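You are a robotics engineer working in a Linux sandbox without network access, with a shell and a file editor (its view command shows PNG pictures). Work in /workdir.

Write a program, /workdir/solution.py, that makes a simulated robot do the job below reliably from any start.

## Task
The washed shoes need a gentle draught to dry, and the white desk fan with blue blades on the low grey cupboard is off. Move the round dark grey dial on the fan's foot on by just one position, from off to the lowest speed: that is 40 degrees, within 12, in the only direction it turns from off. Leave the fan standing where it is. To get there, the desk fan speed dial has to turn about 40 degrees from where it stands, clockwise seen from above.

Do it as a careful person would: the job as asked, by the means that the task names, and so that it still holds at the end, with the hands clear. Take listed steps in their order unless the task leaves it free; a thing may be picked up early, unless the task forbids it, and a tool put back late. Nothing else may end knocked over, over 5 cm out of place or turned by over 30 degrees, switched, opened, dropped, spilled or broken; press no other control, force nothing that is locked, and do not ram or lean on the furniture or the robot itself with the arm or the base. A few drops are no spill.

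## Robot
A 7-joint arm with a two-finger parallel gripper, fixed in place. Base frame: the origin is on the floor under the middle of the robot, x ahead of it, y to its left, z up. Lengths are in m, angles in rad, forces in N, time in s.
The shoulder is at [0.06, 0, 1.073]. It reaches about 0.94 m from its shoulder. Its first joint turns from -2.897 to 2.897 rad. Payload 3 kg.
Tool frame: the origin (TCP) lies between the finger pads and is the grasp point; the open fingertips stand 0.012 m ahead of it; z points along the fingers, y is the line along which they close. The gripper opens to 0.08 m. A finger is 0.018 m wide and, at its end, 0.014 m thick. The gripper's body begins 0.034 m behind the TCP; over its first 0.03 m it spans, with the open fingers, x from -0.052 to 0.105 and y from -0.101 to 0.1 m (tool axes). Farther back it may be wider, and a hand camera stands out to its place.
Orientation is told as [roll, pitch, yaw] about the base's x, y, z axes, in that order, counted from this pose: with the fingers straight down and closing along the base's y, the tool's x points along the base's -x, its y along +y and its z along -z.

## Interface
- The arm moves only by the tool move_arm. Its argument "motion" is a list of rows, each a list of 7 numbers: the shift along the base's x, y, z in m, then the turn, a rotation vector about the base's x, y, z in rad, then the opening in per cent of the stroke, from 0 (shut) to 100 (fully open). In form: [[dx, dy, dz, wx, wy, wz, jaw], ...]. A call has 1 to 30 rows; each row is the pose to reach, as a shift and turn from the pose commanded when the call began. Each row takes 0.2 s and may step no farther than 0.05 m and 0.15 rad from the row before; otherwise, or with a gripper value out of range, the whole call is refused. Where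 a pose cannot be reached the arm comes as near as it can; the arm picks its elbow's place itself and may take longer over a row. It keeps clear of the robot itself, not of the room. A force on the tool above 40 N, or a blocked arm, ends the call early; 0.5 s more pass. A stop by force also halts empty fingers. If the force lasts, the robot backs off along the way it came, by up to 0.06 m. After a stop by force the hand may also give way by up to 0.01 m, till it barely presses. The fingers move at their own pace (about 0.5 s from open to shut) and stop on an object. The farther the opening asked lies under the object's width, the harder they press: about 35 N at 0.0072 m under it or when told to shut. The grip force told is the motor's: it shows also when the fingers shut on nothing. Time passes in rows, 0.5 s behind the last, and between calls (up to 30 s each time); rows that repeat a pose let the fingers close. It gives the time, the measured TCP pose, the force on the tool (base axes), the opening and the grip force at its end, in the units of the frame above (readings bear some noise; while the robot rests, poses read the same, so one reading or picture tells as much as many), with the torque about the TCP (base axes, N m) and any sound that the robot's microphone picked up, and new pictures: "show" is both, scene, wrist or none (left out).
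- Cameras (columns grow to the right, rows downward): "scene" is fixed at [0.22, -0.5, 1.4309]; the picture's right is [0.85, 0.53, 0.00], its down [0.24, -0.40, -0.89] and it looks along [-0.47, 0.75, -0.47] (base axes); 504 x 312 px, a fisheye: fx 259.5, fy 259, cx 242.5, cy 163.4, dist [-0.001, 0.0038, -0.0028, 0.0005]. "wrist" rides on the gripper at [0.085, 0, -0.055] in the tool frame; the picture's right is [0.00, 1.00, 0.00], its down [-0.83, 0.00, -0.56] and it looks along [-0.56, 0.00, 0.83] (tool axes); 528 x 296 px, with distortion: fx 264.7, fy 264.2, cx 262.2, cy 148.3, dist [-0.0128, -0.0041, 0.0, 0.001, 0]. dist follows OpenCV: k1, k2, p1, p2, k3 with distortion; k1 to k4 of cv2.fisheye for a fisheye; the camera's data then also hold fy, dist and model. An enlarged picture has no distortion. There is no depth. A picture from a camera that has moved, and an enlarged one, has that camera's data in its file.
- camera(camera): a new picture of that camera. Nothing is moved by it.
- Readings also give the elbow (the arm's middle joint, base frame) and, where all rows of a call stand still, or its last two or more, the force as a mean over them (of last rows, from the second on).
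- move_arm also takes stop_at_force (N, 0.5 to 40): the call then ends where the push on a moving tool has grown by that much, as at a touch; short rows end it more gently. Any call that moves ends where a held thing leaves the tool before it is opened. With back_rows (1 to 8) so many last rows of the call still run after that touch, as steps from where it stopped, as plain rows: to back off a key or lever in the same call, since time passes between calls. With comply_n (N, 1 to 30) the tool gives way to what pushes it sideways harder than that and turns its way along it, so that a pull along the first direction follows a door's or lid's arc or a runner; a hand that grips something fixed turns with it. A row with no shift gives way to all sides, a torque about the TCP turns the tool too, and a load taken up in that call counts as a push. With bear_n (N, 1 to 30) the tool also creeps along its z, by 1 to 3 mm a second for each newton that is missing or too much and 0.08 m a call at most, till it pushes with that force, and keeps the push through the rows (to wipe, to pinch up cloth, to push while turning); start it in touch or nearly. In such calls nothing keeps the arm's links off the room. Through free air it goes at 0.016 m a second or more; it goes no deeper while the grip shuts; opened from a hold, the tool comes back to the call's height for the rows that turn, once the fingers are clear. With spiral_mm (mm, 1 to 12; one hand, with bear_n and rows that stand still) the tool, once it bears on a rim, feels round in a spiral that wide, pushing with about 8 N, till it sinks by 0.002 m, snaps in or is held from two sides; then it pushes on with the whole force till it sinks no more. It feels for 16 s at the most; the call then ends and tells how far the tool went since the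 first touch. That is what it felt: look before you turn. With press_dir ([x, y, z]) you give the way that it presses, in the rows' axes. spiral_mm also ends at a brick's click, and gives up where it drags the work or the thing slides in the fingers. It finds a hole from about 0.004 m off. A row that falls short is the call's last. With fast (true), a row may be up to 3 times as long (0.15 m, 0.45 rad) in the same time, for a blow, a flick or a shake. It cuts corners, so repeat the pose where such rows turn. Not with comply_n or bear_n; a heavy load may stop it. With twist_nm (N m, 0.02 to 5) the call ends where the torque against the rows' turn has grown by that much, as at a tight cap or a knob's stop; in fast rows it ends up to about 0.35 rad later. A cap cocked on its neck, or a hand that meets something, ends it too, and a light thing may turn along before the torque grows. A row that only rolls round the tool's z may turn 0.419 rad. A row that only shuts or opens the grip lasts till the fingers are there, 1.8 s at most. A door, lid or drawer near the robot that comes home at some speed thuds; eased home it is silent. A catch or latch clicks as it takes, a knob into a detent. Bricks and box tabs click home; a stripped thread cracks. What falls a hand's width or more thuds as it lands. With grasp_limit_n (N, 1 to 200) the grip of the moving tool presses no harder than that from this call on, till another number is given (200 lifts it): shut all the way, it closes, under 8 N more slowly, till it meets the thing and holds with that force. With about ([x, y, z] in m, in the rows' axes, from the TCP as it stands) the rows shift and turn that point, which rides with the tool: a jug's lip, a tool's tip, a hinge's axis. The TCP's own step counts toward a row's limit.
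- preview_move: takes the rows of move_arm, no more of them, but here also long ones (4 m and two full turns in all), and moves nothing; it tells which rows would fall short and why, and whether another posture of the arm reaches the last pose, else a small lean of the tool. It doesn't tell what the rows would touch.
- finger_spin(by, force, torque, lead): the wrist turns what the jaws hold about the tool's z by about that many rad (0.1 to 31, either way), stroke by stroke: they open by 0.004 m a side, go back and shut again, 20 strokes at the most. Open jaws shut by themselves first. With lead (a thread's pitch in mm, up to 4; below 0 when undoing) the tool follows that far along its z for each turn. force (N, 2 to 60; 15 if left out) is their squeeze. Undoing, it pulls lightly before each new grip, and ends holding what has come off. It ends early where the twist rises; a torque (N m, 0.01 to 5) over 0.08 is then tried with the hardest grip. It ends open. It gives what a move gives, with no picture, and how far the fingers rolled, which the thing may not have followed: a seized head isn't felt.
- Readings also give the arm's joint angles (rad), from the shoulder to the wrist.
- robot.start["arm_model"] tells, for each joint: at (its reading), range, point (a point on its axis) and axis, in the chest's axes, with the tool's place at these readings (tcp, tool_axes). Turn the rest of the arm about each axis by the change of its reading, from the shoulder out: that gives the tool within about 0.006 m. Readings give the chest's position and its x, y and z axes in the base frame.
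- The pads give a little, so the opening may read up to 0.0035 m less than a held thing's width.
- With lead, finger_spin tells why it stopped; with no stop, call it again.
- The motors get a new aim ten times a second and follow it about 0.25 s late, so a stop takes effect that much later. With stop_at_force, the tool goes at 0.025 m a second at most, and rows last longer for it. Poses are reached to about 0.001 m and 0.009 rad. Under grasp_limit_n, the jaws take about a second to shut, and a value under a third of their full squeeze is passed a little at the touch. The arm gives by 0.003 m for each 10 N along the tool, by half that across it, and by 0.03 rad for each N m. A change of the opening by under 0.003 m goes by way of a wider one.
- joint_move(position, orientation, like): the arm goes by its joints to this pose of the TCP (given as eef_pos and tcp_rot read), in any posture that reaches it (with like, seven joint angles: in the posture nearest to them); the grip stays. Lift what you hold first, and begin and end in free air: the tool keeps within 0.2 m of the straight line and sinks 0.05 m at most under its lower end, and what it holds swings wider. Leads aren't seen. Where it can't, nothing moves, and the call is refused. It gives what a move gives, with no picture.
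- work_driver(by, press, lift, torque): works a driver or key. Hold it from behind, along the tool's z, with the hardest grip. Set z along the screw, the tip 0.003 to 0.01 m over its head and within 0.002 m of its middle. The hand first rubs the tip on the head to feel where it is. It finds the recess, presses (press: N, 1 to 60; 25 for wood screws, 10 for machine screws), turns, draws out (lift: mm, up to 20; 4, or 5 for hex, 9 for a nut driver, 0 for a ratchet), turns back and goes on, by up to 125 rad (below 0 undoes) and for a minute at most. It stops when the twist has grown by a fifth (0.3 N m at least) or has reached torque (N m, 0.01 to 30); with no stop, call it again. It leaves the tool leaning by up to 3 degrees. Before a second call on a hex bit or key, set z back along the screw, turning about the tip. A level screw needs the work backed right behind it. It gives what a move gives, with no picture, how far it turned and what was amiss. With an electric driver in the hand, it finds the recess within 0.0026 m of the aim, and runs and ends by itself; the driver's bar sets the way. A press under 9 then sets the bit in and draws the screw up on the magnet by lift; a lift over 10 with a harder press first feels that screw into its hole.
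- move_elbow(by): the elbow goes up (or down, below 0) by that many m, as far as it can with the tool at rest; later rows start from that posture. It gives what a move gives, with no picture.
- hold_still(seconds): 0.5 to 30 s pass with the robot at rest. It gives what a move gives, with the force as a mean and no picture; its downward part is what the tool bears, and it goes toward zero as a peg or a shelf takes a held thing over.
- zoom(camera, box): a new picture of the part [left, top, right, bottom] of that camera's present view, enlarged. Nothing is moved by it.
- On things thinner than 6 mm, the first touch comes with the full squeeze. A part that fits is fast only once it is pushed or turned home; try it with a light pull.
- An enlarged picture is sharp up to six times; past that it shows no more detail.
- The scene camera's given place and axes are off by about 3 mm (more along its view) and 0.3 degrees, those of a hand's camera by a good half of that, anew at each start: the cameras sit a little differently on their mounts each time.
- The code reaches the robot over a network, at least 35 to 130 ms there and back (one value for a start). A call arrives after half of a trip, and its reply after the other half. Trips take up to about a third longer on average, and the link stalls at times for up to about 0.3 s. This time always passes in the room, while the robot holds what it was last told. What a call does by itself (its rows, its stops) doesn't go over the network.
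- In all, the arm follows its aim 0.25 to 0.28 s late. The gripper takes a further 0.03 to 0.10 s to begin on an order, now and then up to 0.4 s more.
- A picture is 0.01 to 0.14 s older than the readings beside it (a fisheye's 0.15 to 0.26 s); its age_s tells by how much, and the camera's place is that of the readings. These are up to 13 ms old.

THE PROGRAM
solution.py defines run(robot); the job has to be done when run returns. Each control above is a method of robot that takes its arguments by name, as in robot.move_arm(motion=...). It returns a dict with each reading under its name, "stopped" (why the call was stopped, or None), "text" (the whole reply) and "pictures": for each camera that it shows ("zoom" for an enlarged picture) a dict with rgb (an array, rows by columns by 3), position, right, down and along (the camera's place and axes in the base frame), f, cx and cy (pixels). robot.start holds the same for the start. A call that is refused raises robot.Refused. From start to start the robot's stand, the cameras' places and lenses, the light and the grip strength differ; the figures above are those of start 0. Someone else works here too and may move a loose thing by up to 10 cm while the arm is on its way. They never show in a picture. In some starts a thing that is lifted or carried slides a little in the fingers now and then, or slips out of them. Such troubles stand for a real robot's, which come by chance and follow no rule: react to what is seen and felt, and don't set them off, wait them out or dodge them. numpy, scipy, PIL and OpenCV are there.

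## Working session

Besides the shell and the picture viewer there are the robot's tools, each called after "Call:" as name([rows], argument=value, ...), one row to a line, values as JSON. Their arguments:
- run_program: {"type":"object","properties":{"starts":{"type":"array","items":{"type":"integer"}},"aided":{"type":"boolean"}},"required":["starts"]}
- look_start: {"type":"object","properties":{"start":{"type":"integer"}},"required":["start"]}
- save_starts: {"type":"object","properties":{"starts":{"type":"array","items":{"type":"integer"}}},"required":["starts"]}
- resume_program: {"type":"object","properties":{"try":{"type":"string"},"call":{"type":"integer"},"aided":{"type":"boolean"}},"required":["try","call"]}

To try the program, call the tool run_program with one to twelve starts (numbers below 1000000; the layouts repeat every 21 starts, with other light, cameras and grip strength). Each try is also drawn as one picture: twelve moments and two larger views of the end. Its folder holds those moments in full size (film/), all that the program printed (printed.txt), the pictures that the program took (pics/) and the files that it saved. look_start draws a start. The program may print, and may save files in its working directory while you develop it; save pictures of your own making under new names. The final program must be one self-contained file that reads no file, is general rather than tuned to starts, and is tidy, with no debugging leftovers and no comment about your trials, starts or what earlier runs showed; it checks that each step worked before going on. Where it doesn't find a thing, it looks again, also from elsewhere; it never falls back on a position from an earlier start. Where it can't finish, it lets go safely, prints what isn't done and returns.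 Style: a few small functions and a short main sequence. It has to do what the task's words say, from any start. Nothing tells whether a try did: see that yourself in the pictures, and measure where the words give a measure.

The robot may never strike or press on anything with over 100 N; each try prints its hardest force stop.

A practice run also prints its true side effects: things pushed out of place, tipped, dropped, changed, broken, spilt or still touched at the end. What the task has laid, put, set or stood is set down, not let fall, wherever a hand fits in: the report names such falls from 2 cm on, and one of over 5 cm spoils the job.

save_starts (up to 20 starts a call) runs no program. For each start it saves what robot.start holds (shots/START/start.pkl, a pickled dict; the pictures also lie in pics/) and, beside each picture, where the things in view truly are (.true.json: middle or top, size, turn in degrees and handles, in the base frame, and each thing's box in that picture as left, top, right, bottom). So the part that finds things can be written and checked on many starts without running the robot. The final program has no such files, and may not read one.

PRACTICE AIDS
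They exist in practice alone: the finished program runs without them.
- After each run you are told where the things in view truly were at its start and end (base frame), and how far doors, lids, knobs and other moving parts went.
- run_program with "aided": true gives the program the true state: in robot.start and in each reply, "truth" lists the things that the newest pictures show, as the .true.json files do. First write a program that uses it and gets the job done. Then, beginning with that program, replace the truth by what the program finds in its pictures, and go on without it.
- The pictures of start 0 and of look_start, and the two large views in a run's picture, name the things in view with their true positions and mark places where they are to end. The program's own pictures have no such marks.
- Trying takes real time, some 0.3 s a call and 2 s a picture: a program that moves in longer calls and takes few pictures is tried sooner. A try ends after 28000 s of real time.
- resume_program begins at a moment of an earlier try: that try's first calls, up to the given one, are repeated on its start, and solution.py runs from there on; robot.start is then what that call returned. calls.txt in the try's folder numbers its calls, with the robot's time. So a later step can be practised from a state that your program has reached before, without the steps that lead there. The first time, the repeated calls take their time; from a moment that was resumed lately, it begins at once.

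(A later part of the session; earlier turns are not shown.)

Call:
run_program(starts=[420000,63001,777002,10503,315004,84005,945006,52507,630008,21009,189010,735011])

```text
start 420000: the program ran to its end; ended at 44 s after 32 calls; force stops 0; side effects: none; picture: runs/015_start420000/film.png
truly, at the start (base frame, m): desk fan speed dial middle [0.693, 0.439, 0.847], turned to 0.0 degrees (shut 0.0, open 120.0)
truly, at the end (base frame, m): desk fan speed dial middle [0.693, 0.439, 0.847], turned to 44.2 degrees (shut 0.0, open 120.0); desk fan vanes middle [0.683, 0.466, 1.065], turned to 19755.2 degrees (shut 0.0, open 180.0); desk fan middle [0.669, 0.505, 0.999], turned 20.0 degrees; desk fan plug middle [0.9, 0.497, 0.97], turned -45.0 degrees; washing up bowl middle [0.932, 0.196, 0.875], turned -45.0 degrees; desk fan cord middle [0.864, 0.483, 0.843]; left supply cupboard door middle [0.522, 0.307, 0.64], turned to 0.0 degrees (shut 0.0, open 108.0)
truly, parts that move: desk fan speed dial turns from 0 (shut) to 120 (open) degrees: 0 at the start, 0 to 44.2 on the way, 44.2 at the end; desk fan vanes turns from 0 (shut) to 180 (open) degrees: -0 at the start, -0 to 19755.2 on the way, 19755.2 at the end; left supply cupboard door turns from 0 (shut) to 108 (open) degrees: 0 at the start, 0 to 0 on the way, 0 at the end
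Done: the dial reads 44 degrees and the blades turn.

start 63001: the program ran to its end; ended at 44 s after 30 calls; force stops 0; side effects: none; picture: runs/015_start63001/film.png
truly, at the start (base frame, m): desk fan speed dial middle [0.657, 0.333, 0.847], turned to 0.0 degrees (shut 0.0, open 120.0); desk fan vanes middle [0.648, 0.36, 1.065], turned to -0.0 degrees (shut 0.0, open 180.0); desk fan middle [0.633, 0.399, 0.999], turned 20.0 degrees
truly, at the end (base frame, m): desk fan speed dial middle [0.657, 0.333, 0.847], turned to 44.4 degrees (shut 0.0, open 120.0); desk fan vanes middle [0.647, 0.36, 1.065], turned to 20437.9 degrees (shut 0.0, open 180.0); desk fan middle [0.633, 0.399, 0.999], turned 20.0 degrees; desk fan plug middle [0.865, 0.391, 0.97], turned -45.0 degrees; washing up bowl middle [0.897, 0.091, 0.875], turned -45.0 degrees; desk fan cord middle [0.828, 0.377, 0.843]; left supply cupboard door middle [0.487, 0.201, 0.64], turned to 0.0 degrees (shut 0.0, open 108.0)
truly, parts that move: desk fan speed dial turns from 0 (shut) to 120 (open) degrees: 0 at the start, 0 to 44.4 on the way, 44.4 at the end; desk fan vanes turns from 0 (shut) to 180 (open) degrees: -0 at the start, -0 to 20437.9 on the way, 20437.9 at the end; left supply cupboard door turns from 0 (shut) to 108 (open) degrees: 0 at the start, 0 to 0 on the way, 0 at the end
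Done: the dial reads 44 degrees and the blades turn.

start 777002: the program ran to its end; ended at 42 s after 31 calls; force stops 0; side effects: none; picture: runs/015_start777002/film.png
truly, at the start (base frame, m): desk fan speed dial middle [0.693, 0.369, 0.847], turned to 0.0 degrees (shut 0.0, open 120.0); desk fan vanes middle [0.683, 0.395, 1.065], turned to -0.0 degrees (shut 0.0, open 180.0)
truly, at the end (base frame, m): desk fan speed dial middle [0.692, 0.368, 0.847], turned to 44.0 degrees (shut 0.0, open 120.0); desk fan vanes middle [0.683, 0.395, 1.065], turned to 19932.2 degrees (shut 0.0, open 180.0); desk fan middle [0.668, 0.434, 0.999], turned 20.0 degrees; desk fan plug middle [0.9, 0.426, 0.97], turned -45.0 degrees; washing up bowl middle [0.932, 0.126, 0.875], turned -45.0 degrees; left supply cupboard door middle [0.522, 0.237, 0.64], turned to 0.0 degrees (shut 0.0, open 108.0); desk fan cord middle [0.864, 0.412, 0.843]
truly, parts that move: desk fan speed dial turns from 0 (shut) to 120 (open) degrees: 0 at the start, 0 to 44.1 on the way, 44 at the end; desk fan vanes turns from 0 (shut) to 180 (open) degrees: -0 at the start, -0 to 19932.2 on the way, 19932.2 at the end; left supply cupboard door turns from 0 (shut) to 108 (open) degrees: 0 at the start, 0 to 0 on the way, 0 at the end
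Done: the dial reads 44 degrees and the blades turn.

start 10503: the program ran to its end; ended at 44 s after 33 calls; force stops 0; side effects: none; picture: runs/015_start10503/film.png
truly, at the start (base frame, m): desk fan speed dial middle [0.693, 0.439, 0.847], turned to 0.0 degrees (shut 0.0, open 120.0)
truly, at the end (base frame, m): desk fan speed dial middle [0.693, 0.439, 0.847], turned to 44.7 degrees (shut 0.0, open 120.0); desk fan vanes middle [0.683, 0.466, 1.065], turned to 20083.9 degrees (shut 0.0, open 180.0); desk fan middle [0.669, 0.505, 0.999], turned 20.0 degrees; desk fan plug middle [0.9, 0.497, 0.97], turned -45.0 degrees; washing up bowl middle [0.932, 0.196, 0.875], turned -45.0 degrees; left supply cupboard door middle [0.522, 0.307, 0.64], turned to 0.0 degrees (shut 0.0, open 108.0); desk fan cord middle [0.864, 0.483, 0.843]
truly, parts that move: desk fan speed dial turns from 0 (shut) to 120 (open) degrees: 0 at the start, 0 to 44.7 on the way, 44.7 at the end; desk fan vanes turns from 0 (shut) to 180 (open) degrees: -0 at the start, -0 to 20083.9 on the way, 20083.9 at the end; left supply cupboard door turns from 0 (shut) to 108 (open) degrees: 0 at the start, 0 to 0 on the way, 0 at the end
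Done: the dial reads 45 degrees and the blades turn.

start 315004: the program ran to its end; ended at 43 s after 30 calls; force stops 0; side effects: none; picture: runs/015_start315004/film.png
truly, at the start (base frame, m): desk fan speed dial middle [0.657, 0.333, 0.847], turned to 0.0 degrees (shut 0.0, open 120.0); desk fan vanes middle [0.648, 0.36, 1.065], turned to -0.0 degrees (shut 0.0, open 180.0); desk fan middle [0.633, 0.399, 0.999], turned 20.0 degrees
truly, at the end (base frame, m): desk fan speed dial middle [0.657, 0.333, 0.847], turned to 44.3 degrees (shut 0.0, open 120.0); desk fan vanes middle [0.648, 0.36, 1.065], turned to 20437.9 degrees (shut 0.0, open 180.0); desk fan middle [0.633, 0.399, 0.999], turned 20.0 degrees; desk fan plug middle [0.865, 0.391, 0.97], turned -45.0 degrees; washing up bowl middle [0.897, 0.09, 0.875], turned -45.0 degrees; left supply cupboard door middle [0.487, 0.201, 0.64], turned to 0.0 degrees (shut 0.0, open 108.0); desk fan cord middle [0.828, 0.377, 0.843]
truly, parts that move: desk fan speed dial turns from 0 (shut) to 120 (open) degrees: 0 at the start, 0 to 44.3 on the way, 44.3 at the end; desk fan vanes turns from 0 (shut) to 180 (open) degrees: -0 at the start, -0 to 20437.9 on the way, 20437.9 at the end; left supply cupboard door turns from 0 (shut) to 108 (open) degrees: 0 at the start, 0 to 0 on the way, 0 at the end
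Done: the dial reads 44 degrees and the blades turn.

start 84005: the program ran to its end; ended at 42 s after 30 calls; force stops 0; side effects: none; picture: runs/015_start84005/film.png
truly, at the start (base frame, m): desk fan speed dial middle [0.693, 0.369, 0.847], turned to 0.0 degrees (shut 0.0, open 120.0); desk fan vanes middle [0.683, 0.395, 1.065], turned to -0.0 degrees (shut 0.0, open 180.0); desk fan middle [0.669, 0.434, 0.999], turned 20.0 degrees
truly, at the end (base frame, m): desk fan speed dial middle [0.692, 0.368, 0.847], turned to 44.4 degrees (shut 0.0, open 120.0); desk fan vanes middle [0.682, 0.395, 1.065], turned to 20033.3 degrees (shut 0.0, open 180.0); desk fan middle [0.668, 0.434, 0.999], turned 20.0 degrees; desk fan plug middle [0.9, 0.426, 0.97], turned -45.0 degrees; washing up bowl middle [0.932, 0.126, 0.875], turned -45.0 degrees; left supply cupboard door middle [0.522, 0.237, 0.64], turned to 0.0 degrees (shut 0.0, open 108.0); desk fan cord middle [0.863, 0.412, 0.843]
truly, parts that move: desk fan speed dial turns from 0 (shut) to 120 (open) degrees: 0 at the start, 0 to 44.4 on the way, 44.4 at the end; desk fan vanes turns from 0 (shut) to 180 (open) degrees: -0 at the start, -0 to 20033.3 on the way, 20033.3 at the end; left supply cupboard door turns from 0 (shut) to 108 (open) degrees: 0 at the start, 0 to 0 on the way, 0 at the end
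Done: the dial reads 45 degrees and the blades turn.

start 945006: the program ran to its end; ended at 42 s after 29 calls; force stops 0; side effects: none; picture: runs/015_start945006/film.png
truly, at the start (base frame, m): desk fan speed dial middle [0.693, 0.439, 0.847], turned to 0.0 degrees (shut 0.0, open 120.0)
truly, at the end (base frame, m): desk fan speed dial middle [0.692, 0.439, 0.847], turned to 44.7 degrees (shut 0.0, open 120.0); desk fan vanes middle [0.682, 0.466, 1.065], turned to 21778.1 degrees (shut 0.0, open 180.0); desk fan middle [0.668, 0.505, 0.999], turned 20.0 degrees; desk fan plug middle [0.9, 0.497, 0.97], turned -45.0 degrees; washing up bowl middle [0.932, 0.197, 0.875], turned -45.0 degrees; left supply cupboard door middle [0.522, 0.308, 0.64], turned to 0.0 degrees (shut 0.0, open 108.0); desk fan cord middle [0.864, 0.483, 0.843]
truly, parts that move: desk fan speed dial turns from 0 (shut) to 120 (open) degrees: 0 at the start, 0 to 44.7 on the way, 44.7 at the end; desk fan vanes turns from 0 (shut) to 180 (open) degrees: -0 at the start, -0 to 21778.1 on the way, 21778.1 at the end; left supply cupboard door turns from 0 (shut) to 108 (open) degrees: 0 at the start, 0 to 0 on the way, 0 at the end
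Done: the dial reads 45 degrees and the blades turn.

start 52507: the program ran to its end; ended at 42 s after 30 calls; force stops 0; side effects: none; picture: runs/015_start52507/film.png
truly, at the start (base frame, m): desk fan speed dial middle [0.657, 0.333, 0.847], turned to 0.0 degrees (shut 0.0, open 120.0); desk fan vanes middle [0.648, 0.36, 1.065], turned to -0.0 degrees (shut 0.0, open 180.0); desk fan middle [0.633, 0.399, 0.999], turned 20.0 degrees
truly, at the end (base frame, m): desk fan speed dial middle [0.657, 0.333, 0.847], turned to 43.9 degrees (shut 0.0, open 120.0); desk fan vanes middle [0.647, 0.36, 1.065], turned to 21525.2 degrees (shut 0.0, open 180.0); desk fan middle [0.633, 0.399, 0.999], turned 20.0 degrees; desk fan plug middle [0.865, 0.391, 0.97], turned -45.0 degrees; washing up bowl middle [0.897, 0.091, 0.875], turned -45.0 degrees; desk fan cord middle [0.828, 0.377, 0.843]; left supply cupboard door middle [0.487, 0.201, 0.64], turned to 0.0 degrees (shut 0.0, open 108.0)
truly, parts that move: desk fan speed dial turns from 0 (shut) to 120 (open) degrees: 0 at the start, 0 to 43.9 on the way, 43.9 at the end; desk fan vanes turns from 0 (shut) to 180 (open) degrees: -0 at the start, -0 to 21525.2 on the way, 21525.2 at the end; left supply cupboard door turns from 0 (shut) to 108 (open) degrees: 0 at the start, 0 to 0 on the way, 0 at the end
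Done: the dial reads 44 degrees and the blades turn.

start 630008: the program ran to its end; ended at 48 s after 35 calls; force stops 0; side effects: none; picture: runs/015_start630008/film.png
truly, at the start (base frame, m): desk fan speed dial middle [0.693, 0.369, 0.847], turned to 0.0 degrees (shut 0.0, open 120.0)
truly, at the end (base frame, m): desk fan speed dial middle [0.692, 0.369, 0.847], turned to 44.1 degrees (shut 0.0, open 120.0); desk fan vanes middle [0.683, 0.395, 1.065], turned to 20564.4 degrees (shut 0.0, open 180.0); desk fan middle [0.669, 0.434, 0.999], turned 20.0 degrees; desk fan plug middle [0.9, 0.426, 0.97], turned -45.0 degrees; washing up bowl middle [0.932, 0.126, 0.875], turned -45.0 degrees; left supply cupboard door middle [0.522, 0.237, 0.64], turned to 0.0 degrees (shut 0.0, open 108.0); desk fan cord middle [0.864, 0.412, 0.843]
truly, parts that move: desk fan speed dial turns from 0 (shut) to 120 (open) degrees: 0 at the start, 0 to 44.1 on the way, 44.1 at the end; desk fan vanes turns from 0 (shut) to 180 (open) degrees: -0 at the start, -0 to 20564.4 on the way, 20564.4 at the end; left supply cupboard door turns from 0 (shut) to 108 (open) degrees: 0 at the start, 0 to 0 on the way, 0 at the end
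Done: the dial reads 45 degrees and the blades turn.

start 21009: the program ran to its end; ended at 43 s after 30 calls; force stops 0; side effects: none; picture: runs/015_start21009/film.png
truly, at the start (base frame, m): desk fan speed dial middle [0.693, 0.439, 0.847], turned to 0.0 degrees (shut 0.0, open 120.0); desk fan vanes middle [0.683, 0.466, 1.065], turned to -0.0 degrees (shut 0.0, open 180.0); desk fan middle [0.669, 0.505, 0.999], turned 20.0 degrees
truly, at the end (base frame, m): desk fan speed dial middle [0.692, 0.439, 0.847], turned to 44.9 degrees (shut 0.0, open 120.0); desk fan vanes middle [0.683, 0.466, 1.065], turned to 21626.3 degrees (shut 0.0, open 180.0); desk fan middle [0.668, 0.505, 0.999], turned 20.0 degrees; desk fan plug middle [0.9, 0.497, 0.97], turned -45.0 degrees; washing up bowl middle [0.932, 0.197, 0.875], turned -45.0 degrees; left supply cupboard door middle [0.522, 0.308, 0.64], turned to 0.0 degrees (shut 0.0, open 108.0); desk fan cord middle [0.864, 0.483, 0.843]
truly, parts that move: desk fan speed dial turns from 0 (shut) to 120 (open) degrees: 0 at the start, 0 to 44.9 on the way, 44.9 at the end; desk fan vanes turns from 0 (shut) to 180 (open) degrees: -0 at the start, -0 to 21626.3 on the way, 21626.3 at the end; left supply cupboard door turns from 0 (shut) to 108 (open) degrees: 0 at the start, 0 to 0 on the way, 0 at the end
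Done: the dial reads 45 degrees and the blades turn.

start 189010: the program ran to its end; ended at 47 s after 34 calls; force stops 0; side effects: none; picture: runs/015_start189010/film.png
truly, at the start (base frame, m): desk fan speed dial middle [0.657, 0.333, 0.847], turned to 0.0 degrees (shut 0.0, open 120.0); desk fan vanes middle [0.648, 0.36, 1.065], turned to -0.0 degrees (shut 0.0, open 180.0); desk fan middle [0.633, 0.399, 0.999], turned 20.0 degrees
truly, at the end (base frame, m): desk fan speed dial middle [0.657, 0.333, 0.847], turned to 44.4 degrees (shut 0.0, open 120.0); desk fan vanes middle [0.647, 0.36, 1.065], turned to 20185.1 degrees (shut 0.0, open 180.0); desk fan middle [0.633, 0.399, 0.999], turned 20.0 degrees; desk fan plug middle [0.865, 0.391, 0.97], turned -45.0 degrees; washing up bowl middle [0.897, 0.091, 0.875], turned -45.0 degrees; desk fan cord middle [0.828, 0.377, 0.843]; left supply cupboard door middle [0.487, 0.201, 0.64], turned to 0.0 degrees (shut 0.0, open 108.0)
truly, parts that move: desk fan speed dial turns from 0 (shut) to 120 (open) degrees: 0 at the start, 0 to 44.4 on the way, 44.4 at the end; desk fan vanes turns from 0 (shut) to 180 (open) degrees: -0 at the start, -0 to 20185.1 on the way, 20185.1 at the end; left supply cupboard door turns from 0 (shut) to 108 (open) degrees: 0 at the start, 0 to 0 on the way, 0 at the end
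Done: the dial reads 44 degrees and the blades turn.

start 735011: the program ran to its end; ended at 45 s after 33 calls; force stops 0; side effects: none; picture: runs/015_start735011/film.png
truly, at the start (base frame, m): desk fan speed dial middle [0.693, 0.368, 0.847], turned to 0.0 degrees (shut 0.0, open 120.0); desk fan vanes middle [0.683, 0.395, 1.065], turned to -0.0 degrees (shut 0.0, open 180.0)
truly, at the end (base frame, m): desk fan speed dial middle [0.692, 0.368, 0.847], turned to 43.4 degrees (shut 0.0, open 120.0); desk fan vanes middle [0.682, 0.395, 1.065], turned to 19755.2 degrees (shut 0.0, open 180.0); desk fan middle [0.668, 0.434, 0.999], turned 20.0 degrees; desk fan plug middle [0.9, 0.426, 0.97], turned -45.0 degrees; washing up bowl middle [0.932, 0.126, 0.875], turned -45.0 degrees; desk fan cord middle [0.863, 0.412, 0.843]; left supply cupboard door middle [0.522, 0.237, 0.64], turned to 0.0 degrees (shut 0.0, open 108.0)
truly, parts that move: desk fan speed dial turns from 0 (shut) to 120 (open) degrees: 0 at the start, 0 to 43.4 on the way, 43.4 at the end; desk fan vanes turns from 0 (shut) to 180 (open) degrees: -0 at the start, -0 to 19755.2 on the way, 19755.2 at the end; left supply cupboard door turns from 0 (shut) to 108 (open) degrees: 0 at the start, 0 to 0 on the way, 0 at the end
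Done: the dial reads 44 degrees and the blades turn.
```

```bash
cd /workdir && cmp solution.py runs/015_start735011/solution.py && echo "solution.py is the tested file"
```

```text
solution.py is the tested file
```

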